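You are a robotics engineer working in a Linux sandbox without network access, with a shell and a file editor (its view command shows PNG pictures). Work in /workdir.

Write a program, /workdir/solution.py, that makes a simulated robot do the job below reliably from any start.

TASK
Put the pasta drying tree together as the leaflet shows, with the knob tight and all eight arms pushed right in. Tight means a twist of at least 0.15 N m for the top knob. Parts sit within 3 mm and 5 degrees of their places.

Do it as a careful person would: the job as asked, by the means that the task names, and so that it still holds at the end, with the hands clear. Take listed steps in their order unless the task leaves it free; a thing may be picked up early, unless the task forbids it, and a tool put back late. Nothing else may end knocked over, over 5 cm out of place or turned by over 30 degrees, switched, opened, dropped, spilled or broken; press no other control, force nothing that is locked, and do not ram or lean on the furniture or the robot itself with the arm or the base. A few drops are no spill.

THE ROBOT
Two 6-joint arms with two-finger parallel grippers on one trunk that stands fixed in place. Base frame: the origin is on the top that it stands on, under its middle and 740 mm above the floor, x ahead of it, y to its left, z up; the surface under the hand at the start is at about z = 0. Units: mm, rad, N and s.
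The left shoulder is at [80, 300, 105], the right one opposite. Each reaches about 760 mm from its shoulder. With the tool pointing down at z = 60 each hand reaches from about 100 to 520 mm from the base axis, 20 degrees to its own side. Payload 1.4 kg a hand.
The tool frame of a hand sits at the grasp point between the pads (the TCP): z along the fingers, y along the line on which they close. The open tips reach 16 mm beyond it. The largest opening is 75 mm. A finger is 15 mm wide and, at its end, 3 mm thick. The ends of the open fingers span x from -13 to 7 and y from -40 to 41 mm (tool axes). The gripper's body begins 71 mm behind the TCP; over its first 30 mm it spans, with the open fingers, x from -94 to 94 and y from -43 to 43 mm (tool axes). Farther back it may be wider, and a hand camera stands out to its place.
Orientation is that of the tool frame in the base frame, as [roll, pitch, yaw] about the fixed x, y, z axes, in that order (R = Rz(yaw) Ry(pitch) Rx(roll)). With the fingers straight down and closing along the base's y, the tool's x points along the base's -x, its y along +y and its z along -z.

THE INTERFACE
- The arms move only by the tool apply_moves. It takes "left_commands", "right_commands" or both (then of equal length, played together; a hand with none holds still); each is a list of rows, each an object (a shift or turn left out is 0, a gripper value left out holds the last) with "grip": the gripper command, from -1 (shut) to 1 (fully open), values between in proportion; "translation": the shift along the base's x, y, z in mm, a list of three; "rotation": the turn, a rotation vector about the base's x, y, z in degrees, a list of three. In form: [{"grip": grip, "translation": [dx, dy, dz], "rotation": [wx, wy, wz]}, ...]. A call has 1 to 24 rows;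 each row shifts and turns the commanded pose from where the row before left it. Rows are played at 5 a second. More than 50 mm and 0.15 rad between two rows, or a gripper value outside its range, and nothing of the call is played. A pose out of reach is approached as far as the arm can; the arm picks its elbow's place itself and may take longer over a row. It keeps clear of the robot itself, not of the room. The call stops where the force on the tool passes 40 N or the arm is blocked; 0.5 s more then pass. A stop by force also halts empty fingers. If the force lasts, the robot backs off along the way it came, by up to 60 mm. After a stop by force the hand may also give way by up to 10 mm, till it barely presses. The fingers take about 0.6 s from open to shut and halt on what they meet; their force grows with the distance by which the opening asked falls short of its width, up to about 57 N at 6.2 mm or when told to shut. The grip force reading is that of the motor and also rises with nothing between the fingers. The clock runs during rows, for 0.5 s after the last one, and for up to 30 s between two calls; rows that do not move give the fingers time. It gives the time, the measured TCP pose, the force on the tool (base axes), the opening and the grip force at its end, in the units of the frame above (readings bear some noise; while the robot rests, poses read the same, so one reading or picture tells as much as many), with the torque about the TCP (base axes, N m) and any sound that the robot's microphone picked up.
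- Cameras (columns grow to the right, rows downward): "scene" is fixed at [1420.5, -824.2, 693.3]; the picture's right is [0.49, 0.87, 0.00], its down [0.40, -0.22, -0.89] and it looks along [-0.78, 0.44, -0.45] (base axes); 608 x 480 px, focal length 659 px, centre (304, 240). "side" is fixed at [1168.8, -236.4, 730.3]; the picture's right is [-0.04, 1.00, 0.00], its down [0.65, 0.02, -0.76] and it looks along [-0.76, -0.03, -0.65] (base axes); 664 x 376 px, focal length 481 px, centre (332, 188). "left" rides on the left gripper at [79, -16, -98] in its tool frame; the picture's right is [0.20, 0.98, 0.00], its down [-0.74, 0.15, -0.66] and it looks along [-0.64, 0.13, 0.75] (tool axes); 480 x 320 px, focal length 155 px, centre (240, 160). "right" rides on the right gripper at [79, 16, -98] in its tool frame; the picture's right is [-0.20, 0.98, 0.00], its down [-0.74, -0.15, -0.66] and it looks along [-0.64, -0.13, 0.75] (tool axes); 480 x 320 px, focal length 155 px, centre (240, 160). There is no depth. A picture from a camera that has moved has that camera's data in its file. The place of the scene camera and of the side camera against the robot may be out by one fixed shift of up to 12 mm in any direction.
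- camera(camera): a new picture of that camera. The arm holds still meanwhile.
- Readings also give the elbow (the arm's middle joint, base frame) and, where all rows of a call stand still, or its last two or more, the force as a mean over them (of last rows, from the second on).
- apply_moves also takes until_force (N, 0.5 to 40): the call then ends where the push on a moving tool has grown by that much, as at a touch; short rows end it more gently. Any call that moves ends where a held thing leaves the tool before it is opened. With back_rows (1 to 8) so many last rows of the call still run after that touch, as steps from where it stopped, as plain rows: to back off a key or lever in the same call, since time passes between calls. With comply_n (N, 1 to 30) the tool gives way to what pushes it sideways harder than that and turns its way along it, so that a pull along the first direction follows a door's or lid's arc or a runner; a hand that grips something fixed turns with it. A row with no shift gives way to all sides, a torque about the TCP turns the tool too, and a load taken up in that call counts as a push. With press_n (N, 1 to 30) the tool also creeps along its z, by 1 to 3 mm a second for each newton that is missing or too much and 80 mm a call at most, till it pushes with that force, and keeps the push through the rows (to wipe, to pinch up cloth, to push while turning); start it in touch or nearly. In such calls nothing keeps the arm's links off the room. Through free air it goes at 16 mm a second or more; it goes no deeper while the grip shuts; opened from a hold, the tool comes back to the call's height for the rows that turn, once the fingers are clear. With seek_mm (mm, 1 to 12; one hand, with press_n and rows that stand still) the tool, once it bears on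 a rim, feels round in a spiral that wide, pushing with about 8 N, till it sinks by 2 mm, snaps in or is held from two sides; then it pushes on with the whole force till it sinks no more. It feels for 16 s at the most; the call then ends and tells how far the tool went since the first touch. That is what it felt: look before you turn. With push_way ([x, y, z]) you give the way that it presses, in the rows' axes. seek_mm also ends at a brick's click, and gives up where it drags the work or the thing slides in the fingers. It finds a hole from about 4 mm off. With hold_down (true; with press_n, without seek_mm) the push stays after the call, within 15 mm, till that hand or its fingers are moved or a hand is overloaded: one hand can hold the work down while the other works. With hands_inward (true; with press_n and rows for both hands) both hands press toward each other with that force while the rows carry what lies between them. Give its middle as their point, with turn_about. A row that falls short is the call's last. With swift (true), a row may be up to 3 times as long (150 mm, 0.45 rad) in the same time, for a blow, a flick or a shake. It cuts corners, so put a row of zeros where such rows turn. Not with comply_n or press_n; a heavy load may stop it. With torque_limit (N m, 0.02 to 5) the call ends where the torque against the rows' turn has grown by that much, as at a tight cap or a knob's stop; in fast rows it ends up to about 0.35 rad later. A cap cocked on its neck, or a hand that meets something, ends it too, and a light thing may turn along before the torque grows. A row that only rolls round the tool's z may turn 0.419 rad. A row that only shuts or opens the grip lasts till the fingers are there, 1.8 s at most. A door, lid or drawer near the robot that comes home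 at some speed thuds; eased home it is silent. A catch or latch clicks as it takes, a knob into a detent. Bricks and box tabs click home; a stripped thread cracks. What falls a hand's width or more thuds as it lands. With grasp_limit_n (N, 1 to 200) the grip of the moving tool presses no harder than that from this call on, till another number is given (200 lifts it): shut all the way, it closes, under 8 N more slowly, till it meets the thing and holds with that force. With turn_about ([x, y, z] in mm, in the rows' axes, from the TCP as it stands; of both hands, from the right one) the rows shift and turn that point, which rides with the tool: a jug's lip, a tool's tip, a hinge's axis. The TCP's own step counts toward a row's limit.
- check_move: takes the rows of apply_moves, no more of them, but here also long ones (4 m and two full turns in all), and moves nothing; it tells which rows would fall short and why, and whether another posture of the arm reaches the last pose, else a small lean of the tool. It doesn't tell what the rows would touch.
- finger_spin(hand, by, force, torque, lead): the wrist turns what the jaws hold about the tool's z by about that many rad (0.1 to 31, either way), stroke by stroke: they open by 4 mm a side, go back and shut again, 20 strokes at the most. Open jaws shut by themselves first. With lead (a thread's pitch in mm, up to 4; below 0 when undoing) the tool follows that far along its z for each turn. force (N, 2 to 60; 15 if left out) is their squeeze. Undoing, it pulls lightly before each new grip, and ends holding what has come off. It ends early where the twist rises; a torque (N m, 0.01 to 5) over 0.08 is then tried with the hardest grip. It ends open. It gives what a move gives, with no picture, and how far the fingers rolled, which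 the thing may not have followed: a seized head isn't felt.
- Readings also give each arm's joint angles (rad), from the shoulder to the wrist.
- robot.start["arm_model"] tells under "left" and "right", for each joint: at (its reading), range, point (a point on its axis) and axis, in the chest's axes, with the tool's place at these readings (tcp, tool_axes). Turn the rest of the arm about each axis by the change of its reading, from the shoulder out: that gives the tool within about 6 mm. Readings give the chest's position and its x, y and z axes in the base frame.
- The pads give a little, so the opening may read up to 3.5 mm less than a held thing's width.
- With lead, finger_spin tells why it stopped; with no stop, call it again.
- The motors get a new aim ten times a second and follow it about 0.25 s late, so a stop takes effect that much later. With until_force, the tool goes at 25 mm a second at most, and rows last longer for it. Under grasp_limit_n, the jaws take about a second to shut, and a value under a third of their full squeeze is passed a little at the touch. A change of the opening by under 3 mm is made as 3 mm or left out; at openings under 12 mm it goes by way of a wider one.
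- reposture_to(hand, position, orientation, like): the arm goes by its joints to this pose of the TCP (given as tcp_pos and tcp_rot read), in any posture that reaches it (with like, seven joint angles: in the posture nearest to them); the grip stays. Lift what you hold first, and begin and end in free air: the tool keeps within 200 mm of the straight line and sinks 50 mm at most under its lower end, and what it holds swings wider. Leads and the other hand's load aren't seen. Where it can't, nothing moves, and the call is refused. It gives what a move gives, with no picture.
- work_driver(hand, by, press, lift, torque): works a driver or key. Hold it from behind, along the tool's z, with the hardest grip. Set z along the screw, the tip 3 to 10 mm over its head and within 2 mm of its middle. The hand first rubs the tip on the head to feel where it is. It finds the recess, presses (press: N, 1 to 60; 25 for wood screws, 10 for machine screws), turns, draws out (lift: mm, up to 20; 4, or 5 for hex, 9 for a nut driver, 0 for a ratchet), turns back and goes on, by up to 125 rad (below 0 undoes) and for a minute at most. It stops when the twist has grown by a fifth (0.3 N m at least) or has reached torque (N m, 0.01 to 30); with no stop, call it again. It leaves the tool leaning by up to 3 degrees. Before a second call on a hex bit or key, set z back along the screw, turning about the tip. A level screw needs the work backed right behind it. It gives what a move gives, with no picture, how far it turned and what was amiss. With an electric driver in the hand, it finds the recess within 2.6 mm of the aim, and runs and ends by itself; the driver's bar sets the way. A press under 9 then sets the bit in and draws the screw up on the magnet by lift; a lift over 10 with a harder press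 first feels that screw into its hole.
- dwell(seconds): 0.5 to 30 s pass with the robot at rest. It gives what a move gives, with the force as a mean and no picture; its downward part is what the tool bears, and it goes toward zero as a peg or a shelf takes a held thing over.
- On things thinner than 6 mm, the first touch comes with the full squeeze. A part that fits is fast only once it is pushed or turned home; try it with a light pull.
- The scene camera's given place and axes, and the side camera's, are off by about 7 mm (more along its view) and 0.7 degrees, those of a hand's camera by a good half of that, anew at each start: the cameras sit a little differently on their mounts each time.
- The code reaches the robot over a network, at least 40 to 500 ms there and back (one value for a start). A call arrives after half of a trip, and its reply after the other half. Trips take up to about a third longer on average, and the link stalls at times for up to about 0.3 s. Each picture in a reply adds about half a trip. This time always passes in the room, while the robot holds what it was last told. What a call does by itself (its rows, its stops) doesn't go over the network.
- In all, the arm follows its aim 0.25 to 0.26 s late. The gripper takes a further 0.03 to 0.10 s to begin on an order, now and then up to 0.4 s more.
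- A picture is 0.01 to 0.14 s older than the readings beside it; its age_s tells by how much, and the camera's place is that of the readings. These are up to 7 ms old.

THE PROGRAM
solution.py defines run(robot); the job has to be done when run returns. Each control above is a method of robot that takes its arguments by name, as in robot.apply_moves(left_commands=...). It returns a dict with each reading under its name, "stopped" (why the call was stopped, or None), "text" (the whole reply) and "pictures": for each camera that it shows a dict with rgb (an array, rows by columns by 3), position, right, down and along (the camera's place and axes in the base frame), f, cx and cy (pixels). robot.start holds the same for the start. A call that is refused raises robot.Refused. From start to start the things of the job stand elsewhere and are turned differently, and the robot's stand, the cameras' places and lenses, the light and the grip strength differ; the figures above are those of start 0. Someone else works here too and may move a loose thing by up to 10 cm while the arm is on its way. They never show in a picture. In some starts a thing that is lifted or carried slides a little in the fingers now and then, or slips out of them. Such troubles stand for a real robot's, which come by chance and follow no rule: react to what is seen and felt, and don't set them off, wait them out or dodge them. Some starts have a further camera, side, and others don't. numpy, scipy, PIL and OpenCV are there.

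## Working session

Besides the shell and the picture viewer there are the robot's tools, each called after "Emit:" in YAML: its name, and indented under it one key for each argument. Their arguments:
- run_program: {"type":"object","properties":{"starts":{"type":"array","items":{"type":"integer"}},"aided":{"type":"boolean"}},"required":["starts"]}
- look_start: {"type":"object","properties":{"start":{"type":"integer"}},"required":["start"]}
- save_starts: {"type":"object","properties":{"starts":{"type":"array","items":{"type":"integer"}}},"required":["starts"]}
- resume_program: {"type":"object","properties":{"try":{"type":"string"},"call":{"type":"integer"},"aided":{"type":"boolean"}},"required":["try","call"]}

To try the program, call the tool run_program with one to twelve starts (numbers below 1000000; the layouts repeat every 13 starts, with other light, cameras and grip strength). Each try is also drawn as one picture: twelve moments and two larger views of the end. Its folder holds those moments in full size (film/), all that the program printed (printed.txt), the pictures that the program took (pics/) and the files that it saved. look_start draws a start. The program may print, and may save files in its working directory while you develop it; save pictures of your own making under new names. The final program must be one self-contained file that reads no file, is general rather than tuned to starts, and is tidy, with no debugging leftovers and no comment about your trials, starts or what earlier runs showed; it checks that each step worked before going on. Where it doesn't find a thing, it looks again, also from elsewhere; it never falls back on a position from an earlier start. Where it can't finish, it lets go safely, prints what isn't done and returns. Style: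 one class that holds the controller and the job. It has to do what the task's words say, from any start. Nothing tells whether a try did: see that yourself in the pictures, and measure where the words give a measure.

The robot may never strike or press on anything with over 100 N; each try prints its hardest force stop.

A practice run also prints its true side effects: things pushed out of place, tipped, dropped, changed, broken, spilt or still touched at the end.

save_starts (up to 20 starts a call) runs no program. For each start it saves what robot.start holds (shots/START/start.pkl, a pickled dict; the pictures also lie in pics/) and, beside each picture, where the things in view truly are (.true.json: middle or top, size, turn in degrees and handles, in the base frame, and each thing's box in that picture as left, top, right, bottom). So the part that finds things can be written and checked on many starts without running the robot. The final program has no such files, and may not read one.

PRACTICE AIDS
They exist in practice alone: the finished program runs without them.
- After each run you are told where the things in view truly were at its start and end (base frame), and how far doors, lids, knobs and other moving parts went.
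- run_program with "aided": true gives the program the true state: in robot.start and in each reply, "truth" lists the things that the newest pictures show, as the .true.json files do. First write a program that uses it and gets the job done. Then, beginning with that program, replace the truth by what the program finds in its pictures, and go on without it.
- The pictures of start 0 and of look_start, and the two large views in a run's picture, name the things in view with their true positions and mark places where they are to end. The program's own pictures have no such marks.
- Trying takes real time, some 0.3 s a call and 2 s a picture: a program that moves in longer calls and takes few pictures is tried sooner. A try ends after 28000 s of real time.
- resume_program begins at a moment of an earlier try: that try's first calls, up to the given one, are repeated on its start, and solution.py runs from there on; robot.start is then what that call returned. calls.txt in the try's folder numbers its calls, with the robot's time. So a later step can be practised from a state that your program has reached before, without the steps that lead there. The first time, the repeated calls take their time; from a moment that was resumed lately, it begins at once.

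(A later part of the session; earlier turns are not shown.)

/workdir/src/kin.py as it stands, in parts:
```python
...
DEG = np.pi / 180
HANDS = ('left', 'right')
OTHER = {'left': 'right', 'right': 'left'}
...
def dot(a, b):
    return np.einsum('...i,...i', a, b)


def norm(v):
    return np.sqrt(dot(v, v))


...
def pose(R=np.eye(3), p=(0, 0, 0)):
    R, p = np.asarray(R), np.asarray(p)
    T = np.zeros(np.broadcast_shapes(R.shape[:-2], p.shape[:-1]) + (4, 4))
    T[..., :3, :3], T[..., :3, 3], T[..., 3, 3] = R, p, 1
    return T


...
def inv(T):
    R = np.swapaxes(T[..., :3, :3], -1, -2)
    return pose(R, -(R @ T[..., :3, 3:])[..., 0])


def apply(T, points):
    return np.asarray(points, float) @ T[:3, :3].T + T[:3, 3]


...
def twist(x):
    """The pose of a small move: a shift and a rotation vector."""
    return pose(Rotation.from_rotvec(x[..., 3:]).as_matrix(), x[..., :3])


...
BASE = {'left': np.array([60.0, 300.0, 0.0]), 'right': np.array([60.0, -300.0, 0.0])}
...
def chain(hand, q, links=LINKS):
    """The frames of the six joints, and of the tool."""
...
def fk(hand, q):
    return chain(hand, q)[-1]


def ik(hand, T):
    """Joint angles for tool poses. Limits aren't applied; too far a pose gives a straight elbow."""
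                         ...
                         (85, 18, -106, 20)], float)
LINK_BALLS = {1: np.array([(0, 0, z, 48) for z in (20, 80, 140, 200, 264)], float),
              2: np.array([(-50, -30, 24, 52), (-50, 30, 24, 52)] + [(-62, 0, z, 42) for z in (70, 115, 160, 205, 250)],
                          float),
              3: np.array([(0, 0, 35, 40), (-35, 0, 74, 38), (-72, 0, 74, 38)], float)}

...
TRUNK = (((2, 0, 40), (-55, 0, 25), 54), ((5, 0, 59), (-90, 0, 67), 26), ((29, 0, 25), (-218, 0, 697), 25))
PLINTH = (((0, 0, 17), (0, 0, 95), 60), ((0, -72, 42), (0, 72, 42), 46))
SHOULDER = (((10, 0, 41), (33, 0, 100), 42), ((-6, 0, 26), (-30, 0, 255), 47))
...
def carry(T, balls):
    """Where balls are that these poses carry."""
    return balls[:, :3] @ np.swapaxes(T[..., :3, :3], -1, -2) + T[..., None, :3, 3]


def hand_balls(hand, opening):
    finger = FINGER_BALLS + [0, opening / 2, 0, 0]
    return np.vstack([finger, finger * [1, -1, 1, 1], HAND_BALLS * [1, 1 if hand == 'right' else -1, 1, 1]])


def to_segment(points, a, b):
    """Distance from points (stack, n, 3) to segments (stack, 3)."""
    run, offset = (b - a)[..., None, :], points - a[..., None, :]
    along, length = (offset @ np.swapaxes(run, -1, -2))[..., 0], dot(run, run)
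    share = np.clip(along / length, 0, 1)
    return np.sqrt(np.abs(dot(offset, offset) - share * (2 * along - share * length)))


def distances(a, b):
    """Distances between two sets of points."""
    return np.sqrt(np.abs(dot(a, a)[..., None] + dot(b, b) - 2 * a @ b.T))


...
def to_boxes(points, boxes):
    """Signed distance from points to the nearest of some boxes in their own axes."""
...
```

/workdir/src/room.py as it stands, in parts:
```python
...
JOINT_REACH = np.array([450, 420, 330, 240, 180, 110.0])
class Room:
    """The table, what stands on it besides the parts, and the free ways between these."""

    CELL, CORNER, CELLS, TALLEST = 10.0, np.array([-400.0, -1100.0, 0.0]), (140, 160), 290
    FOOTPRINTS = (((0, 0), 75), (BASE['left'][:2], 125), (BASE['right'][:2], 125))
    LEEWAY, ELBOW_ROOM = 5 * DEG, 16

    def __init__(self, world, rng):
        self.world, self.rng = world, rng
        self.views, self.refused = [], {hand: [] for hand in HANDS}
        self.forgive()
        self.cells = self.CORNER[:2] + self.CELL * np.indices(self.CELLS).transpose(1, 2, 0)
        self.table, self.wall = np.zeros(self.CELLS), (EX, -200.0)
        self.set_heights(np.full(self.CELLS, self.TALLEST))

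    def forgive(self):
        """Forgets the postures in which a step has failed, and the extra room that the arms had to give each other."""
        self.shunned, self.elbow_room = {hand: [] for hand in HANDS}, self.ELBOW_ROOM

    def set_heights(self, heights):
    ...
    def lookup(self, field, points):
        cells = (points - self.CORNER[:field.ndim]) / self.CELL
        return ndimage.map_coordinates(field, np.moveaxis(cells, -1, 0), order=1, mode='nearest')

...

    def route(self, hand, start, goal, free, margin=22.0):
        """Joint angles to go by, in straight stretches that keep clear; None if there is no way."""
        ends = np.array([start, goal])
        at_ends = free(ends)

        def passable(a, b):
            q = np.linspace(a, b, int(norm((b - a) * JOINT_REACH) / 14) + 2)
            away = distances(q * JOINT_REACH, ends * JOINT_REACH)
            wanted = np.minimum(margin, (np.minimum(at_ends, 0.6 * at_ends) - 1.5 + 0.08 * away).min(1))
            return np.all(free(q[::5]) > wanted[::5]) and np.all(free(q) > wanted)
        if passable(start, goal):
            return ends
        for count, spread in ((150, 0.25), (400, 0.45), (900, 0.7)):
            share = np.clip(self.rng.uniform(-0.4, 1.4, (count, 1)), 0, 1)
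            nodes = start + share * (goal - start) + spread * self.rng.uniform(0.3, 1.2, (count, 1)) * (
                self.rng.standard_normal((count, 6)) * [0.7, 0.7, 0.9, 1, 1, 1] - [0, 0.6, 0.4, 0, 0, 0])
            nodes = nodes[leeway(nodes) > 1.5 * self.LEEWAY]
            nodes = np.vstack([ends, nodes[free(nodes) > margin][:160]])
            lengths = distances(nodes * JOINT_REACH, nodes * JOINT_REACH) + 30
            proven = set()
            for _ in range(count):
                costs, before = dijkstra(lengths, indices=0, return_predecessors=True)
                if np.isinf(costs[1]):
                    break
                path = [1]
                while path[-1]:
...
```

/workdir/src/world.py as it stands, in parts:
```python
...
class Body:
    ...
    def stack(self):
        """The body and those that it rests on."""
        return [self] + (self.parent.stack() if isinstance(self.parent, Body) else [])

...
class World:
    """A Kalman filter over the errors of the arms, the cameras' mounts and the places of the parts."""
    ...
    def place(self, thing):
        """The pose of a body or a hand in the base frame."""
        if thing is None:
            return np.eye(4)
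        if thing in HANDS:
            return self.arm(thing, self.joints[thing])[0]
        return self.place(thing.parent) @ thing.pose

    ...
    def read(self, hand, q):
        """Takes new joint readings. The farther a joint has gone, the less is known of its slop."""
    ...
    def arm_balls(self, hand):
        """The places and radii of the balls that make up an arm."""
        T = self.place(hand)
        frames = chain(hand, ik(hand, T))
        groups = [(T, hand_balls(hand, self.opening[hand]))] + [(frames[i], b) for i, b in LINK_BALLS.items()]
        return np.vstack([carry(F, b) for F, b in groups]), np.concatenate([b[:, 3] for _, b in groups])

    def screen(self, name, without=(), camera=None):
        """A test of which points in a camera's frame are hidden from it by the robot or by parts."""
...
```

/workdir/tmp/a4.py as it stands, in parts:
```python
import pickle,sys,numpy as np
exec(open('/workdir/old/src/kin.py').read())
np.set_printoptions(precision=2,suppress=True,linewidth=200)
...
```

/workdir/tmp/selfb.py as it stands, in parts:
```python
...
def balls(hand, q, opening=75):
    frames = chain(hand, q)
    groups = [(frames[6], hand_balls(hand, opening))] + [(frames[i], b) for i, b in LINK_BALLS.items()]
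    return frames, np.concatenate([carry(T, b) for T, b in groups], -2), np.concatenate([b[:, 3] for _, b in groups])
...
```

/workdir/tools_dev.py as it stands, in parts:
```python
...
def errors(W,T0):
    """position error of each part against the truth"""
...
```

```bash
cd /workdir && cat src/world.py src/picture.py
```

```text
# ---------------------------------------------------------------- what is known of the world

class Body:
    """A part or a camera. Its pose is held relative to its parent: the table (None), a hand or another body."""

    def __init__(self, name, shape, T, parent, state):
        self.name, self.shape, self.pose, self.parent, self.state = name, shape, T, parent, state
        self.play = np.zeros((6, 6))
        self.found = self.fitted = False
        self.misses = 0

    def stack(self):
        """The body and those that it rests on."""
        return [self] + (self.parent.stack() if isinstance(self.parent, Body) else [])

    def root(self):
        return self.stack()[-1]


class World:
    """A Kalman filter over the errors of the arms, the cameras' mounts and the places of the parts."""

    # An arm's errors: its mount, and for each joint an offset, flex, play and an unforeseeable rest; link lengths.
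    MOUNT, OFFSET, FLEX, PLAY, SLOP, LENGTHS = (slice(6 * i, 6 * i + 6) for i in range(6))
    SLOP_SIGMA = np.array([0.12, 0.08, 0.08, 0.12, 0.15, 0.2]) * DEG
    ARM_SIGMA = np.r_[sigmas(2.5, 0.25), np.array([1, 1.5, 1.5, 2, 2, 2]) * DEG, np.full(6, 1e-4 * DEG),
                      np.full(6, 0.15 * DEG), SLOP_SIGMA, np.full(6, 0.7)]

    def __init__(self, start, rng):
        self.rng = rng
        self.cov = np.diag(np.tile(self.ARM_SIGMA, 2) ** 2)
        stand = np.vstack([np.vstack([adjoint(pose(p=-BASE[hand])), np.zeros((30, 6))]) for hand in HANDS])
        self.cov += stand @ np.diag(sigmas(2, (0.8, 0.8, 0.1)) ** 2) @ stand.T
        self.errors = {hand: np.zeros(36) for hand in HANDS}
        self.joints = {hand: ik(hand, read_pose(start, hand)) for hand in HANDS}
        self.opening = {hand: start[hand + '_gripper_width'] for hand in HANDS}
        self.bodies, self.cameras, self.mounts, self.hints = [], {}, {}, {}
        self.table_tones, self.calibrations = {}, dict.fromkeys(HANDS, 0)
        for name, shot in sorted(start['pictures'].items(), key=lambda item: item[0] in HANDS):
            T = Picture(shot).pose
            if name in HANDS:
                self.mounts[name] = inv(read_pose(start, name)) @ T
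                self.cameras[name] = self.add(name, None, self.mounts[name], sigmas((2.7, 2.7, 4.5), 0.3), name)
            else:
                self.cameras[name] = self.add(name, None, T, sigmas((8, 8, 12), 0.6))
        self.part = {name: self.add(name, shape) for name, shape in (
            ('lower foot', foot_shape(False)), ('upper foot', foot_shape(True)), ('post', post_shape()),
            ('pale hub', hub_shape('pale', 0)), ('collar', collar_shape()),
            ('dark hub', hub_shape('dark', np.pi / 4)), ('knob', knob_shape()))}
        dowel, racks = dowel_shape(), [self.add('rack', rack_shape()) for _ in range(2)]
        self.dowels = [self.add('dowel', dowel, shift(x, 0, 18) @ rx(np.pi / 2), sigmas((0.5, 0.3, 1.5), 0.3), rack)
                       for rack in racks for x in (-48, -16, 16, 48)]

    def add(self, name, shape, T=np.eye(4), sigma=np.zeros(6), parent=None):
        body = Body(name, shape, T, parent, slice(len(self.cov), len(self.cov) + 6))
        self.cov = np.pad(self.cov, (0, 6))
        self.cov[body.state, body.state] = body.play = scatter(sigma)
        self.bodies.append(body)
        return body

    @property
    def parts(self):
        """The things whose place is known."""
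        return [body for body in self.bodies if body.root().found]

    @staticmethod
    def arm_state(hand):
        return slice(0, 36) if hand == 'left' else slice(36, 72)

    def arm(self, hand, q):
        """The tool's true pose at these readings, and how it moves with each of the arm's errors."""
        e, load = self.errors[hand], weight_torques(chain(hand, q))
        lean = np.tanh(load / 50)
        links = LINKS.copy()
        stretched = ((1, 0), (2, 0), (2, 2), (3, 0), (3, 2), (4, 2))
        links[tuple(zip(*stretched))] += e[self.LENGTHS]
        base = pose(p=BASE[hand])
        mount = base @ twist(e[self.MOUNT]) @ inv(base)
        bent = q + e[self.OFFSET] + e[self.FLEX] * load + e[self.PLAY] * lean + e[self.SLOP]
        frames = [mount @ F for F in chain(hand, bent, links)]
        turns = screws(frames)
        slides = np.array([np.r_[frames[i - 1][:3, axis], 0, 0, 0] for i, axis in stretched]).T
        return frames[-1], np.hstack([adjoint(mount @ base), turns, turns * load, turns * lean, turns, slides])

    def readings_for(self, hand, T):
        """The joint readings at which the tool truly has this pose."""
        q = wanted = ik(hand, T)
        for _ in range(3):
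            q = q + wanted - ik(hand, self.arm(hand, q)[0])
        return q

    def place(self, thing):
        """The pose of a body or a hand in the base frame."""
        if thing is None:
            return np.eye(4)
        if thing in HANDS:
            return self.arm(thing, self.joints[thing])[0]
        return self.place(thing.parent) @ thing.pose

    def sway(self, thing):
        """The small move, in the base frame, that each error in the state gives a body or a hand."""
        if isinstance(thing, Body):
            J = self.sway(thing.parent)
            J[:, thing.state] = adjoint(self.place(thing))
            return J
        J = np.zeros((6, len(self.cov)))
        if thing:
            J[:, self.arm_state(thing)] = self.arm(thing, self.joints[thing])[1]
        return J

    def relative(self, body, to):
        """How the errors move a body against another thing, in the body's own frame."""
        return adjoint(inv(self.place(body))) @ (self.sway(body) - self.sway(to))

    def doubt(self, body, to=None):
        H = self.relative(body, to)
        return H @ self.cov @ H.T

    def read(self, hand, q):
        """Takes new joint readings. The farther a joint has gone, the less is known of its slop."""
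        change = np.abs(q - self.joints[hand])
        kept = np.exp(-change / 0.3 - 0.25 * np.tanh(change / (0.4 * DEG)))
        rows = np.arange(72)[self.arm_state(hand)][self.SLOP]
        self.errors[hand][self.SLOP] *= kept
        self.cov[rows] *= kept[:, None]
        self.cov[:, rows] *= kept
        self.cov[rows, rows] += self.SLOP_SIGMA ** 2 * (1 - kept ** 2)
        self.joints[hand] = q

    def loosen(self, body, sigma, frame=None):
        """Allows for an unknown move of a body, in its own axes or about another frame."""
        self.cov[body.state, body.state] += scatter(sigma, np.eye(4) if frame is None else inv(self.place(body)) @ frame)

    def jog(self, body, scale=1.0):
        """Allows for a nudge, by which a body and those that it rests on have moved within their play."""
        for link in body.stack():
            self.cov[link.state, link.state] += link.play * (scale if link is body.root() else min(scale, 1.5)) ** 2

    def hold(self, body, hand):
        """Lets a body move with a hand from now on."""
        H = self.relative(body, hand)
        body.pose, body.parent = inv(self.place(hand)) @ self.place(body), hand
        self.cov[body.state] = H @ self.cov
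        self.cov[:, body.state] = self.cov @ H.T
        body.play = scatter(sigmas((1, 0.1, 1), (0.4, 1.5, 0.4)), inv(body.pose))
        body.found, body.fitted = True, False

    def reset(self, body, parent, T, sigma, play):
        """Forgets where a body was and puts it at a pose relative to a parent."""
        body.pose, body.parent, body.play, body.found, body.misses = T, parent, play, True, 0
        self.cov[body.state] = 0
        self.cov[:, body.state] = 0
        self.loosen(body, sigma)

    def lay(self, body, T, sigma):
        """Takes a body to lie on the table at about this pose."""
        level = pose(p=apply(T, body.shape.middle))
        self.reset(body, None, T, sigmas(0.2, 0.1), scatter(sigmas((1, 1, 0), (0, 0, 0.7)), inv(T) @ level))
        self.loosen(body, sigma, level)

    def lose(self, body):
        """Gives up a body's place, and so that of all that rests on it."""
        self.reset(body, None, self.place(body), np.zeros(6), body.play)
        body.found = body.fitted = False

    def correct(self, H, information, pull):
        """A Kalman step for a measurement of H times the errors, in information form."""
        spread = self.cov @ H.T
        gain = spread @ np.linalg.inv(np.eye(len(H)) + information @ H @ spread)
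        step = gain @ pull
        self.cov -= gain @ information @ spread.T
        self.cov = (self.cov + self.cov.T) / 2
        for hand in HANDS:
            self.errors[hand] += step[self.arm_state(hand)]
        for body in self.bodies:
            body.pose = body.pose @ twist(step[body.state])

    def constrain(self, body, to, frame, wanted, sigma):
        """Takes it as known that a frame on a body has the wanted pose, in the axes with a finite sigma."""
        T = self.place(body) @ frame
        information = np.diag(1 / sigma ** 2)
        self.correct(adjoint(inv(frame)) @ self.relative(body, to), information, information @ untwist(inv(T) @ wanted))

    def arm_balls(self, hand):
        """The places and radii of the balls that make up an arm."""
        T = self.place(hand)
        frames = chain(hand, ik(hand, T))
        groups = [(T, hand_balls(hand, self.opening[hand]))] + [(frames[i], b) for i, b in LINK_BALLS.items()]
        return np.vstack([carry(F, b) for F, b in groups]), np.concatenate([b[:, 3] for _, b in groups])

    def screen(self, name, without=(), camera=None):
        """A test of which points in a camera's frame are hidden from it by the robot or by parts."""
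        arms = [hand for hand in HANDS if camera is None or hand != name]
        camera = self.place(self.cameras[name]) if camera is None else camera
        eye, fingers = camera[:3, 3], 2 * len(FINGER_BALLS)
        covers = [(part.shape, inv(self.place(part)), -0.3) for part in self.parts if part not in without]
        covers += [(fingers_shape(round(self.opening[hand], 1)),
                    self.cameras[hand].pose @ inv(camera) if hand == name else inv(self.place(hand)),
                    1.2 if hand == name else 2.5) for hand in HANDS if hand not in without]
        balls = np.vstack([STAND_BALLS] + [np.column_stack(self.arm_balls(hand))[fingers:] for hand in arms])
        centres, radii = balls[:, :3], balls[:, 3]
        apart = norm(centres - eye) > radii + 25

        def hidden(points):
            points = apply(camera, points)
            mask = (to_segment(centres[apart], eye, points) < radii[apart]).any(1)
            for shape, back, grow in covers:
                mask[~mask] = shape.hides(apply(back, eye), apply(back, points[~mask]), grow)
            return mask
        return hidden

    def shows(self, hand, tool, points):
        """The share of the points that a hand's camera would have in view, or in front of it, from a tool pose."""
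        camera = tool @ self.cameras[hand].pose
        seen = apply(inv(camera), points)
        within = (np.abs(seen[:, 0]) < 1.35 * seen[:, 2]) & (np.abs(seen[:, 1]) < 0.93 * seen[:, 2])
        return np.mean(within & ~self.screen(hand, camera=camera)(seen - 24 * unit(seen)))

    def covered(self, name, picture):
        """The pixels in which the robot sees itself."""
        coarse = np.stack(np.meshgrid(*[np.arange(0, n, 4) for n in picture.size]), -1)
        rays = unit(np.concatenate([coarse - picture.centre, np.full(coarse.shape[:2] + (1,), picture.f)], -1))
        mask = self.screen(name, self.parts)(3000 * rays.reshape(-1, 3)).reshape(coarse.shape[:2])
        return cv2.resize(np.uint8(mask), None, fx=4, fy=4)[:picture.size[1], :picture.size[0]] > 0

    def develop(self, name, shot):
        """Makes a picture ready for matching, and takes the arm's readings from it. Until a camera has had a good
        look at the table, the least red tone just in front of the robot is taken for the table's."""
        picture = Picture(shot)
        if name in HANDS:
            self.read(name, ik(name, picture.pose @ inv(self.mounts[name])))
        count, tones = self.table_tones.get(name, (1000, (-0.19, -0.17, 4.8)))
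        if count < 15000:
            near = norm(picture.on_plane(self.place(self.cameras[name])) - [170, -170]) < 270
            shown = picture.tones[near & ~self.covered(name, picture) & (picture.tones[..., 2] > 3.7)]
            table = shown[shown[:, 0] < np.percentile(shown[:, 0], 25) + 0.05] if len(shown) else shown
            if len(table) > count:
                self.table_tones[name] = count, tones = len(table), np.median(table, 0)
        picture.classify(tones)
        return picture

    def take(self, H, fit, X, floor):
        """Corrects the filter by a fit, allowing for errors that all its edges have in common."""
        view = adjoint(inv(X))
        distance = norm(X[:3, 3])
        common = np.diag(floor ** 2) + view @ np.diag(sigmas((0, 0, 0.003 * distance), 0.04) ** 2) @ view.T
        soften = np.linalg.inv(np.eye(6) + fit[2] @ common)
        self.correct(H, soften @ fit[2], soften @ fit[3])

    def see_fingers(self, hand, picture):
        """Learns how a hand's camera sits from where it shows the fingers."""
        camera = self.cameras[hand]
        H, X = -adjoint(inv(self.place(hand))) @ (self.sway(camera) - self.sway(hand)), inv(camera.pose)
        fit = match(picture, fingers_shape(round(self.opening[hand], 1)), X, H @ self.cov @ H.T,
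                    self.screen(hand, [hand]), self.rng)
        if fit and fit[1] > 0.7:
            self.take(H, fit, X, sigmas(1.2, 0.6))
            self.calibrations[hand] += 1

    def together(self, parts):
        """The shape of some parts as they lie, in the first one's frame."""
        back = inv(self.place(parts[0]))
        return Group([(part.shape, back @ self.place(part)) for part in parts]) if parts[1:] else parts[0].shape

    def family(self, root):
        """A body and all that rests on it."""
        return [root] + [body for body in self.bodies if root in body.stack()[1:]]

    def see_parts(self, name, picture, parts, share=0.6, length=20, floor=sigmas(0.15, 0.15)):
        """Matches parts as one, and takes the fit if that share of their edges is found. Gives the share found,
        or None if too little is in view."""
        camera, T = self.cameras[name], self.place(parts[0])
        X = inv(self.place(camera)) @ T
        H = adjoint(inv(T)) @ (np.mean([self.sway(part) for part in parts], 0) - self.sway(camera))
        fit = match(picture, self.together(parts), X, H @ self.cov @ H.T + scatter(sigmas(0.2, 0.2)),
                    self.screen(name, parts), self.rng)
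        self.fits[parts[0] if len(parts) < 2 or parts[0].name == 'rack' and floor[0] < 1 else self.cameras[name]] = fit and (round(fit[1], 2), round(fit[4])) #D
        if not fit or fit[4] < max(length, 45 * (fit[1] <= share)):
            return None
        if fit[1] > share:
            self.take(H, fit, X, floor)
        return fit[1]

    def see(self, name, picture):
        """Corrects the filter by all that a picture shows, the clearest things first. Gives the parts seen."""
        if name in HANDS and self.calibrations[name] < 3 and self.opening[name] > 70:
            self.see_fingers(name, picture)
        camera = self.cameras[name]
        back = inv(self.place(camera))

        def rank(part):
            seen = apply(back @ self.place(part), part.shape.edges[::9, 0])
            shown = (seen[:, 2] > 20) & picture.inside(picture.project(seen))
            return np.sum(shown / np.maximum(norm(seen), 80) ** 2) * (0.1 if part.name == 'dowel' else 1)

        def blur(part):
            H = adjoint(shift(*-part.shape.middle))[:3] @ self.relative(part, camera)
            return picture.f * np.sqrt(np.trace(H @ self.cov @ H.T)) / norm(apply(back @ self.place(part), part.shape.middle))
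        self.fits, self.events = {}, [] #D
        ranks = {part: rank(part) for part in self.parts}
        shown = sorted((part for part in ranks if ranks[part] > 0), key=ranks.get, reverse=True)
        lying = [part for part in shown if part.root().parent is None]
        unsure = min(map(blur, lying), default=0)
        if unsure > 1.2 and (self.see_parts(name, picture, lying, 0.5, 150, sigmas(2, 0.5)) or 0) <= 0.5 and unsure > 5:
            return set()
        self.unsure = unsure #D
        racks = list(dict.fromkeys(part.parent for part in lying if part.root().name == 'rack'))
        groups = [self.family(rack) for rack in racks]
        groups = [[part] for part in shown if part.name != 'dowel'] + groups + [[p] for p in shown if p.name == 'dowel']
        shares = {group[0]: self.see_parts(name, picture, group) for group in groups}
        for group in groups:
            part = group[0]
            if shares[part] is not None and shares[part] <= 0.6 and part.parent not in racks:
                cov = self.cov.copy()
                was, first = self.place(part), self.fits[part] #D
                self.jog(part, 4)
                if (self.see_parts(name, picture, group, 0.75, 50 + 40 * len(group)) or 0) > 0.75:
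                    shares[part] = 1
                    self.events.append(('nudged', part.name, first, self.fits[part], untwist(inv(was) @ self.place(part)) * U)) #D
                else:
                    self.cov = cov
            if shares[part] is not None:
                part.misses = 0 if shares[part] > 0.6 else part.misses + (shares[part] < 0.45)
        self.discover(name, picture)
        return {part for part in shares if (shares[part] or 0) > 0.6}

    def discover(self, name, picture):
        """Looks for what isn't found, or is missed at its place, among the patches that nothing known explains."""
        roots = [body for body in self.bodies if body.shape and body.parent is None]
        sought = [body for body in roots if not body.found or body.misses > 1]
        if not sought:
            return
        camera = self.cameras[name]
        unsure = [part for root in sought for part in self.family(root)]

        def finder():
            J = self.sway(camera)
            return Finder(picture, self.place(camera), J @ self.cov @ J.T, self.screen(name, unsure))
        kinds = {'dowel': self.dowels[0].shape, **{body.name: self.together(self.family(body)) for body in roots + sought[::-1]}}
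        self.hints[name] = []
        for outline, tone in list(finder().patches([(p.shape, self.place(p)) for p in self.parts if p not in unsure])):
            kind, T, fit = finder().identify(outline, tone, kinds, self.rng) or (None, None, None)
            body = next((body for body in sought if body.name == kind), None)
            if body:
                self.events.append(('found', kind, round(fit[1], 2), body.found, apply(T, kinds[kind].middle))) #D
                self.lay(body, T, Finder.ANYWHERE)
                self.take(self.relative(body, camera), fit, inv(self.place(camera)) @ T, sigmas(0.5, 0.5))
                sought.remove(body)
            else:
                self.hints[name].append(finder().ground(centroid(outline), 15))


# ---------------------------------------------------------------- pictures

def ramp(value, zero, one):
    return np.clip((value - zero) / (one - zero), 0, 1)


class Picture:
    """A camera picture with its pinhole model; the pose has x right, y down and z along the view."""

    WAYS = 8

    def __init__(self, shot):
        self.image = cv2.GaussianBlur(np.asarray(shot['rgb'], np.float32), (0, 0), 0.6)
        self.f = shot['f']
        self.centre = np.array([shot['cx'] - 0.5, shot['cy'] - 0.5])
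        self.size = np.array(self.image.shape[1::-1])
        u, _, vt = np.linalg.svd(np.stack([shot['right'], shot['down'], shot['along']], 1))
        self.pose = pose(u @ vt, shot['position'])
        red, green, blue = np.log(self.image + 4).transpose(2, 0, 1)
        self.tones = np.stack([red - green, blue - green, green], -1)
        self.gain = 1 / np.clip(cv2.blur(self.image.mean(2), (5, 5)) / 80, 0.35, 1)
        across, down = (cv2.Sobel(self.image, cv2.CV_32F, i, 1 - i) * self.gain[..., None] / 8 for i in (1, 0))
        xx, xy, yy = (np.sum(a * b, 2) for a, b in ((across, across), (across, down), (down, down)))
        steps = [np.sqrt(np.abs(np.cos(a) ** 2 * xx + np.sin(2 * a) * xy + np.sin(a) ** 2 * yy), dtype=np.float32)
                 for a in circle(self.WAYS) / 2]
        self.edges = np.array([cv2.GaussianBlur(ramp(step - steps[i - self.WAYS // 2], 1.0, 9.0), (0, 0), 1.0)
                               for i, step in enumerate(steps)])
        self.colours = {}

    def classify(self, table):
        """Tells wood, table and robot apart, given the table's tones in this camera."""
        red, blue, light = (self.tones - np.float32(table)).transpose(2, 0, 1)
        glare = ramp(self.image[..., 0], 238, 248) * ramp(blue, 0.09, 0.03)
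        wood = np.maximum(glare, ramp(red - 0.7 * blue, 0.2, 0.34) * ramp(red, 0.1, 0.2))
        self.colours = {'wood': wood, 'pale': wood * ramp(light, -2.6, -2.1),
                        'dark': np.maximum(wood * ramp(light, 0.2, -0.1), ramp(light, -0.9, -1.3)),
                        'robot': ramp(light, 0.0, -0.4) * ramp(red, 0.42, 0.32),
                        'table': ramp(np.hypot(red, 0.8 * blue), 0.11, 0.07) * ramp(light, -1.3, -1.0)}

    def project(self, points):
        return self.centre + self.f * points[..., :2] / np.maximum(points[..., 2:], 1e-3)

    def inside(self, pixels, border=2):
        return np.all((pixels >= border) & (pixels <= self.size - 1 - border), -1)

    def sample(self, image, pixels):
        pixels = np.ascontiguousarray(pixels, np.float32)
        return cv2.remap(image, pixels, None, cv2.INTER_LINEAR, borderMode=cv2.BORDER_REPLICATE)

    def on_plane(self, camera, height=0.0):
        """Where each pixel's ray meets a level plane; far away if it doesn't."""
        flat = (np.stack(np.meshgrid(*map(np.arange, self.size)), -1) - self.centre) / self.f
        rays = flat @ camera[:3, :2].T + camera[:3, 2]
        return camera[:2, 3] + rays[..., :2] * (camera[2, 3] - height) / np.maximum(-rays[..., 2:], 1e-3)


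class Outline:
    """The edges that a shape shows in a picture, and their fit to that picture."""

    def __init__(self, picture, shape, X, hidden):
        """X is the shape's pose in the camera's frame; hidden tells which points there other things cover."""
        self.picture, self.shape = picture, shape
        eye = inv(X)[:3, 3]
        P, D, out = shape.contours(eye)
        seen = apply(X, P)
        pixels = picture.project(seen)
        length = norm(picture.project(apply(X, P + D)) - pixels)
        keep = np.flatnonzero((seen[:, 2] > 20) & picture.inside(pixels, 4) & (length > 0.05))
        spacing = max(1.5, length[keep].sum() / 260)
        keep = keep[np.diff(np.cumsum(length[keep]) // spacing, prepend=-1) > 0]
        keep = keep[~shape.hides(eye, P[keep])]
        keep = keep[~hidden(seen[keep])]
        self.points, self.steps, self.outward = P[keep], D[keep], out[keep]
        self.lengths = np.maximum(length[keep], spacing)
        self.outer = self.outward.any(1)
        self.length = self.lengths.sum()

    def at(self, X):
        """Pixels, outward normals, and how the pixels follow a small move of the shape."""
        picture, seen = self.picture, apply(X, self.points)
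        pixels = picture.project(seen)
        lens = np.concatenate([np.tile(picture.f * np.eye(2), (len(seen), 1, 1)),
                               (picture.centre - pixels)[..., None]], 2) @ X[:3, :3] / seen[:, 2, None, None]
        normals = unit(np.einsum('nij,nj->ni', lens, self.steps))[:, ::-1] * [1, -1]
        normals[np.einsum('ni,nij,nj->n', normals, lens, self.outward) < 0] *= -1
        return pixels, normals, np.concatenate([lens, np.cross(self.points[:, None], lens)], 2)

    def spread(self, X, cov):
        """The ways in which the pose is unsure (columns, one sigma each), and the pixels that each amounts to."""
        _, normals, flow = self.at(X)
        rows = np.einsum('ni,nij->nj', normals, flow)
        root = np.linalg.cholesky(cov + 1e-12 * np.eye(6))
        sizes, ways = np.linalg.eigh(root.T @ rows.T @ rows @ root / len(rows))
        return root @ ways, np.sqrt(sizes.clip(0))

    def guesses(self, X, cov, rng):
        """The few poses within the uncertainty at which the outline lies best on edges."""
        ways, sizes = self.spread(X, cov)
        if sizes[-1] < 0.7:
            return [X]
        picture, some = self.picture, slice(None, None, 1 + len(self.points) // 70)
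        pixels, normals, flow = (a[some] for a in self.at(X))
        draws = 1.3 * rng.standard_normal((int(min(9000, 3 * np.prod(1 + 3 * sizes))), 6)) * (sizes > 0.35)
        draws[0] = 0
        shifted = pixels + (draws @ (flow @ ways).reshape(-1, 6).T).reshape(len(draws), -1, 2)
        u, v = np.clip(np.rint(shifted).astype(np.int32), 0, picture.size - 1).transpose(2, 0, 1)
        way = np.rint(np.arctan2(normals[:, 1], normals[:, 0]) / np.pi * picture.WAYS).astype(int) % picture.WAYS
        colour = picture.sample(picture.colours[self.shape.colour], shifted - 1.5 * normals * self.outer[some, None])
        score = np.mean((0.25 + picture.edges[way, v, u]) * colour, 1) - 0.004 * np.sum(draws ** 2, 1)
        found = []
        for _ in range(3):
            best = draws[score.argmax()]
            found.append(X @ twist(ways @ best))
            score[norm((draws - best) * sizes) < 2.5] = -1
            if score.max() < 0:
                break
        return found

    def offsets(self, pixels, normals, reach):
        """How far along its normal each point finds an edge, and how clear that edge is."""
        picture, along = self.picture, np.arange(-reach - 1, reach + 1.1, 0.5)
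        profile = picture.sample(picture.image, pixels[:, None] + along[:, None] * normals[:, None])
        step = norm(profile[:, 2:] - profile[:, :-2]) * picture.sample(picture.gain, pixels[:, None])
        peaks = (step[:, 1:-1] >= step[:, :-2]) & (step[:, 1:-1] > step[:, 2:])
        score = np.minimum(step[:, 1:-1], 30) * peaks * np.exp(-0.5 * (along[2:-2] / reach) ** 2)
        i, j = np.arange(len(score)), score.argmax(1)
        a, b, c = step[i, j], step[i, j + 1], step[i, j + 2]
        offset = along[j + 2] + np.clip(0.25 * (a - c) / np.minimum(a - 2 * b + c, -1e-6), -0.5, 0.5)
        inner = pixels + (offset - np.outer((1.5, 3), self.outer))[..., None] * normals
        colour = picture.sample(picture.colours[self.shape.colour], inner).max(0)
        return offset, ramp(score[i, j], 4, 14) * ramp(colour, 0.1, 0.5)

    def refine(self, X, prior, cov, reaches):
        """Draws the pose onto the edges. Gives it, the share of edges found, and what they tell of prior's error."""
        stiffness = np.linalg.inv(cov + 1e-12 * np.eye(6))
        for reach in reaches:
            pixels, normals, flow = self.at(X)
            offset, clear = self.offsets(pixels, normals, reach)
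            rows, so_far, x = np.einsum('ni,nij->nj', normals, flow), untwist(inv(prior) @ X), np.zeros(6)
            for _ in range(3):
                weight = clear * np.minimum(self.lengths, 3) / (1 + ((offset - rows @ x) * 2.5 / reach) ** 2) ** 2
                information, pull = rows.T @ (rows * weight[:, None]), rows.T @ (weight * offset)
                x = np.linalg.solve(information + stiffness, pull - stiffness @ so_far)
            X = X @ twist(x)
        worth = self.lengths * np.where(self.outer, 1, 0.35)
        share = np.sum(worth * ramp(clear, 0, 0.5) * ramp(np.abs(offset - rows @ x), 1.2, 0.6)) / worth.sum()
        return X, share, information, information @ so_far + pull


def match(picture, shape, X, cov, hidden, rng, outline=None):
    """Fits a shape whose pose in the camera's frame is about X. Gives what refine gives and the edges' length."""
    outline = outline or Outline(picture, shape, X, hidden)
    if outline.length < 20:
        return None
    fits = [outline.refine(guess, X, cov, (3, 2)) for guess in outline.guesses(X, cov, rng)]
    best = max(fits, key=lambda fit: fit[1])[0]
    if gap(best, X)[0] > 0.7 or gap(best, X)[1] > DEG:
        outline = Outline(picture, shape, best, hidden)
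    return (*outline.refine(best, X, cov, (2, 1.5, 1.5)), outline.length) if outline.length >= 20 else None
```

```bash
cd /workdir && cat sm st && for s in 0 1 2 4 5 7 8 9 10 11; do echo "== $s"; grep -B0 -E 'FAILURE|STEP' runs/034_start$s/log.txt | awk '/STEP/{s=$0} /FAILURE/{print substr(s, index(s,"STEP")+5) " -> " substr($0, index($0,"FAILURE")+8, 70)}'; done
```

```text
#!/bin/bash
# sm RUNNUMBER [starts] : failures and other notable lines
n=$1; shift
for d in $(if [ $# = 0 ]; then ls -d /workdir/runs/${n}_start* | sort -V; else for s in "$@"; do echo /workdir/runs/${n}_start$s; done; fi); do
echo "=== $(basename $d) $(grep -o 'END.*' $d/log.txt)"; awk '/STEP/{st=$0; sub(/.*STEP /,"",st)} /FAILURE|  \| |Error|Not done|event.*found/{ if ($0 ~ /event/ && st ~ /look over/) next; print st " :: " $0}' $d/log.txt | sed 's/  */ /g; s/np.float64//g' | cut -c1-${W:-170} | uniq | head -${N:-14}
done
#!/bin/bash
# st RUN 'step name N' : the lines of one step
W=${W:-150} /workdir/lg $1 | awk -v k="STEP $2" 'index($0,"STEP"){f=index($0,k)} f' | grep -v "stops so far: [0-9]*.\]" | sed 's/ t=[0-9]*\]/]/'
== 0
fit the collar 1 -> the collar can't be put in its place as it is held
fit the collar 2 -> the collar can't be put in its place as it is held
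fit the collar 3 -> the post isn't where it was
fit the dark hub 1 -> the dark hub doesn't go in
fit the knob 1 -> the right arm would come too near the robot
fit the knob 2 -> a move was cut short (out of reach)
fit the knob 3 -> the right arm would come too near the robot
fit the knob 4 -> the right arm would come too near the robot
fit the knob 5 -> a move was cut short (stopped in row 24 (left hand): the arm was block
fit the knob 6 -> a move was cut short (out of reach)
== 1
fit the post 1 -> the post doesn't go in
fit the knob 1 -> there is no free way for the right arm
fit the knob 2 -> there is no free way for the right arm
fit the knob 3 -> there is no free way for the right arm
fit the knob 4 -> there is no free way for the right arm
fit the knob 5 -> there is no free way for the right arm
fit the knob 6 -> there is no free way for the right arm
fit the knob 7 -> there is no free way for the left arm
fit the knob 8 -> there is no free way for the right arm
== 2
fit the knob 1 -> the post isn't where it was
tighten the knob 1 -> a move was cut short (out of reach)
== 4
fit the upper foot 1 -> the upper foot doesn't go right down
fit the upper foot 2 -> the upper foot doesn't go right down
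fit the post 1 -> the post doesn't go in
push in arm 6 1 -> there is no free way for the left arm
push in arm 6 2 -> a move was cut short (out of reach)
== 5
fit the upper foot 1 -> the upper foot doesn't go right down
fit the post 1 -> the post doesn't go in
fit the knob 1 -> the post isn't where it was
push in arm 3 1 -> an arm doesn't go in
== 7
fit the pale hub 1 -> the pale hub isn't where it was
fit the pale hub 2 -> the pale hub doesn't go right down
fit the collar 1 -> the collar isn't where it was
fit the collar 2 -> the collar doesn't show
fit the collar 3 -> the collar isn't where it was
fit the collar 4 -> the collar isn't where it was
== 8
fit the upper foot 1 -> the upper foot slipped out of the fingers
fit the knob 1 -> the right arm would come too near the robot
== 9
fit the knob 1 -> a move was cut short (out of reach)
fit the knob 2 -> there is no free way for the right arm
fit the knob 3 -> a move was cut short (out of reach)
fit the knob 4 -> the knob can't be put in its place as it is held
fit the knob 5 -> the knob doesn't go in
push in arm 2 1 -> the dowel has moved
push in arm 2 2 -> the dowel has moved
push in arm 4 1 -> an arm doesn't go in
push in arm 5 1 -> there is no free way for the left arm
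push in arm 8 1 -> there is no free way for the left arm
push in arm 8 2 -> there is no free way for the left arm
push in arm 8 3 -> there is no free way for the left arm
push in arm 8 4 -> there is no free way for the left arm
push in arm 8 5 -> there is no free way for the left arm
== 10
fit the post 1 -> the post slipped out of the fingers
fit the collar 1 -> the collar isn't where it was
fit the collar 2 -> the collar isn't where it was
fit the collar 3 -> the collar isn't where it was
fit the collar 4 -> the right arm would come too near the robot
fit the collar 5 -> the collar isn't where it was
fit the collar 6 -> the collar isn't where it was
fit the collar 7 -> the collar doesn't go in
fit the collar 8 -> the collar doesn't go in
== 11
fit the collar 1 -> there is no free way for the left arm
fit the collar 2 -> the left arm would come too near the robot
fit the knob 1 -> a move was cut short (out of reach)
fit the knob 2 -> there is no free way for the right arm
fit the knob 3 -> there is no free way for the right arm
fit the knob 4 -> there is no free way for the right arm
fit the knob 5 -> there is no free way for the right arm
fit the knob 6 -> there is no free way for the right arm
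fit the knob 7 -> there is no free way for the right arm
fit the knob 8 -> there is no free way for the right arm
```

```bash
cd /workdir && cp -r src bak/src_036 && python3 - <<'EOF'
import re
def sub(path, old, new, count=1):
    s=open(path).read()
    assert old in s, (path, old)
    open(path,'w').write(s.replace(old,new,count))
sub('src/kin.py','''LINK_BALLS = {1: np.array([(0, 0, z, 48) for z in (20, 80, 140, 200, 264)], float),
              2: np.array([(-50, -30, 24, 52), (-50, 30, 24, 52)] + [(-62, 0, z, 42) for z in (70, 115, 160, 205, 250)],
                          float),
''','''LINK_BALLS = {1: np.array([(0, 0, z, 50) for z in (80, 140, 200, 264)], float),
              2: np.array([(-45, -30, 20, 54), (-45, 30, 20, 54), (-48, 0, 70, 55), (-52, 0, 115, 54),
                           (-56, 0, 160, 53), (-59, 0, 205, 52), (-60, 0, 245, 48)], float),
''')
sub('src/kin.py','''def to_segment(points, a, b):''','''def arm_balls(frames, carried):
    """The centres and radii of an arm's balls, beginning with those that the tool carries."""
    groups = [(frames[6], carried)] + [(frames[i], balls) for i, balls in LINK_BALLS.items()]
    return np.concatenate([carry(*group) for group in groups], -2), np.concatenate([b[:, 3] for _, b in groups])


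def to_segment(points, a, b):''')
s=open('src/world.py').read()
a=s.index('    def arm_balls(self, hand):'); b=s.index('    def screen(')
s=s[:a]+'''    def arm_balls(self, hand):
        return arm_balls(chain(hand, ik(hand, self.place(hand))), hand_balls(hand, self.opening[hand]))

'''+s[b:]
s=s.replace('''    def arm(self, hand, q):
        """The tool's true pose at these readings, and how it moves with each of the arm's errors."""''','''    def mount(self, hand):
        """The move by which an arm's base is off."""
        base = pose(p=BASE[hand])
        return base @ twist(self.errors[hand][self.MOUNT]) @ inv(base)

    def arm(self, hand, q):
        """The tool's true pose at these readings, and how it moves with each of the arm's errors."""''')
s=s.replace('''        base = pose(p=BASE[hand])
        mount = base @ twist(e[self.MOUNT]) @ inv(base)
        bent''','''        base, mount = pose(p=BASE[hand]), self.mount(hand)
        bent''')
open('src/world.py','w').write(s)
s=open('src/room.py').read()
a=s.index('    @staticmethod\n    def own_room'); b=s.index('    def route(')
s=s[:a]+'''    @staticmethod
    def own_room(hand, q, carried):
        """The distance from an arm to the trunk and the other base, and from what it carries to its own shoulder."""
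        frames = chain(hand, q)
        centres, radii = arm_balls(frames, carried)
        fixed = [(np.eye(4), capsule) for capsule in TRUNK] + [(pose(p=BASE[OTHER[hand]]), c) for c in PLINTH]
        own = [(pose(p=BASE[hand]), capsule) for capsule in PLINTH] + list(zip(frames, SHOULDER))
        return np.min([(to_segment(centres[:, some], *np.moveaxis(carry(T, np.array([a, b], float)), -2, 0))
                        - radii[some]).min(1) - r
                       for some, capsules in ((slice(None), fixed), (slice(len(carried)), own))
                       for T, (a, b, r) in capsules], 0)

    def rooms(self, hand, q, carried, scene, others=()):
        """The room round an arm at these joint angles: of the hand and of the links to the things about, to the
        robot's body, and to other balls. With no scene, only the robot counts."""
        if len(q) > 400:
            return np.concatenate([self.rooms(hand, part, carried, scene, others)
                                   for part in np.array_split(q, len(q) // 400 + 1)])
        centres, radii = arm_balls(chain(hand, q), carried)
        things, arm = np.full((2,) + centres.shape[:2], 999.0)
        if scene is not None:
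            things = np.min([centres[..., 2], self.lookup(self.space, centres) - 3,
                             centres @ self.wall[0] - self.wall[1] - 10], 0)
        flat, sizes = centres.reshape(-1, 3), np.tile(radii, len(q))
        squares = dot(flat, flat)

        def within(middle, reach):
            return np.flatnonzero(squares - 2 * flat @ middle + middle @ middle < (sizes + reach + 45) ** 2)
        for shape, T in scene or ():
            near = within(apply(T, shape.middle), shape.radius)
            things.flat[near] = np.minimum(things.flat[near], to_boxes(apply(inv(T), flat[near]), shape.boxes))
        for at, extents in others:
            for some in np.array_split(np.arange(len(at)), len(at) // 24 + 1):
                middle = at[some].mean(0)
                near = within(middle, max(norm(at[some] - middle) + extents[some]) + self.elbow_room)
                apart = (distances(at[some], flat[near]) - extents[some, None]).min(0)
                arm.flat[near] = np.minimum(arm.flat[near], apart - self.elbow_room)
        body = self.own_room(hand, q, carried)
        if (close := body < 45).any():
            bent = ik(hand, inv(self.world.mount(hand)) @ fk(hand, q[close]))
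            body[close] = np.minimum(self.own_room(hand, bent, carried),
                                     self.own_room(hand, bent - self.world.errors[hand][World.OFFSET], carried))
        body = 2 * (body - self.body_room)
        for refused in self.refused[hand]:
            body = np.minimum(body, norm((q - refused) * JOINT_REACH) - 25)
        things, n = things - radii, len(carried)
        return np.stack([things[:, :n].min(1), things[:, n:].min(1), body, (arm - radii).min(1)], 1).clip(None, 45)

    def clearance(self, *arguments):
        return self.rooms(*arguments).min(1)

'''+s[b:]
s=s.replace('''            away = distances(q * JOINT_REACH, ends * JOINT_REACH)
            wanted''','''            away = distances(q * JOINT_REACH, ends * JOINT_REACH)[..., None]
            wanted''')
s=s.replace("nodes[free(nodes) > margin][:160]","nodes[free(nodes).min(1) > margin][:160]")
s=s.replace("    LEEWAY, ELBOW_ROOM = 5 * DEG, 16\n","    LEEWAY, ELBOW_ROOM, BODY_ROOM = 5 * DEG, 12, 7\n")
s=s.replace('''        """Forgets the postures in which a step has failed, and the extra room that the arms had to give each other."""
        self.shunned, self.elbow_room = {hand: [] for hand in HANDS}, self.ELBOW_ROOM
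''','''        """Forgets the postures in which a step has failed, and the extra room that the robot has asked for."""
        self.shunned = {hand: [] for hand in HANDS}
        self.elbow_room, self.body_room = self.ELBOW_ROOM, self.BODY_ROOM
''')
open('src/room.py','w').write(s)
EOF
grep -n "clearance\|freedom\|arm_at\|arm_balls" src/control.py src/job.py src/knob.py src/arms.py; cat tmp/rep.py | head -60; cat tmp/hdr.py
```

```text
src/control.py:86:        if room.clearance(hand, commands, world.opening[hand], None, others=[world.arm_balls(OTHER[hand])]).min() < 35:
src/control.py:169:    def arm_at(self, hand, tools):
src/control.py:177:    def freedom(self, hand, reserved=()):
src/control.py:179:        part, others = self.held[hand], [self.world.arm_balls(OTHER[hand]), *reserved]
src/control.py:181:        return lambda q: self.room.clearance(hand, q, self.world.opening[hand], scene, held, others)
src/control.py:186:            path = self.room.route(hand, self.posture(hand), goal, self.freedom(hand))
src/control.py:196:        self.go(hand, self.PARKED[hand][np.minimum(self.freedom(hand)(self.PARKED[hand]), 30).argmax()])
src/control.py:203:        room = partial(self.room.clearance, hand, q, 75, None, part and (part.shape, part.pose))
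src/control.py:205:            if np.all(room([self.world.arm_balls(other)]) >= np.minimum(room(), 20)):
src/control.py:234:        candidates = candidates[self.freedom(hand, reserved)(candidates) > 18][:40] if len(candidates) else candidates
src/job.py:24:                room[fit] = np.minimum(room[fit], self.room.clearance(hand, stage[fit], opening, scene))
src/job.py:240:        watched = self.view(OTHER[hand], points, near, near + 130, liking, [self.arm_at(hand, np.array(tools))])
src/knob.py:50:        cost[fit] += 20 * ramp(self.room.clearance(hand, ik(hand, tools[fit]), 50, None, others=[reserved]), 45, 10)
src/knob.py:69:        self.brace(OTHER[hand], self.arm_at(hand, arcs[hand][::3]))
"""exact offline replay of a dev run from a checkpoint: d=replayer(run,ck,upto[,source]); d.assemble() raises Stop at call upto"""
exec(open('/workdir/tools_dev.py').read())
import glob
class Stop(BaseException): pass
class Tape:
    Refused=KeyError
    def __init__(s,run,n,upto):
        s.run=run; L=pickle.load(open(f'/workdir/runs/{run}/log.pkl','rb')); s.start=L['start']; s.log={k:(name,r) for k,name,r in L['log']}; s.shots={x['n']:x for x in L['shots']}; s.n=n; s.upto=upto; s.args={}
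        s.files=sorted((f for f in glob.glob(f'/workdir/runs/{run}/pics/*.png') if '/000_' not in f),key=lambda f:int(f.split('/')[-1].split('_')[0])); s.order={x['n']:i for i,x in enumerate(L['shots'])}
        s.lines={int(l.split()[1]):l for l in open(f'/workdir/runs/{run}/log.txt') if l.startswith('  | ')}
    def __getattr__(s,name):
        if name.startswith('__'): raise AttributeError(name)
        def f(**kw):
            s.n+=1; s.args[s.n]=kw
            if s.n>s.upto or s.log[s.n][0]!=name: raise Stop((s.n,name,s.log.get(s.n,[0])[0]))
            r=dict(s.log[s.n][1],text=s.lines.get(s.n,''))
            if name=='camera': r['pictures']={kw['camera']:dict(s.shots[s.n],rgb=cv2.imread(s.files[s.order[s.n]])[...,::-1].copy())}
            return r
        return f
def replayer(run,ck,upto,source=None):
    exec(compile(open(source or f'/workdir/runs/{run}/solution.py').read().replace("open('log.txt', 'w')","sys.stdout"),source or f'/workdir/runs/{run}/solution.py','exec'),globals())
    tape=Tape(run,ck,upto); d=Dev(tape); d.checkpoint=lambda n:None; d.tape=tape
    if ck: d.restore(f'/workdir/runs/{run}/ck_{ck}.pkl'); d.reply=tape.log[max(k for k in tape.log if k<=ck and tape.log[k][0] in ('apply_moves','dwell'))][1]
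    return d
exec(open('/workdir/tools_dev.py').read())
src=open('/workdir/solution.py').read().replace("open('log.txt', 'w')","sys.stdout"); exec(compile(src,'/workdir/solution.py','exec'))
class Fake: Refused=Exception
def offline(run):
    L=load(run); rb=Fake(); rb.start=L['start']; d=Dev(rb); d.cheat(); W=d.world
    for c in ('scene','side'): p=W.develop(c,rb.start['pictures'][c]); W.see(c,p); d.room.note(c,p)
    for sh in L['shots'][:12]: p=replay(W,sh); W.see(sh['cam'],p); d.room.note(sh['cam'],p)
    d.room.remap(); return d
def restored(run,tag):
    rb=Fake(); rb.start=pickle.load(open(f'/workdir/runs/{run}/log.pkl','rb'))['start']; d=Dev(rb); d.restore(f'/workdir/runs/{run}/ck_{tag}.pkl'); return d
```

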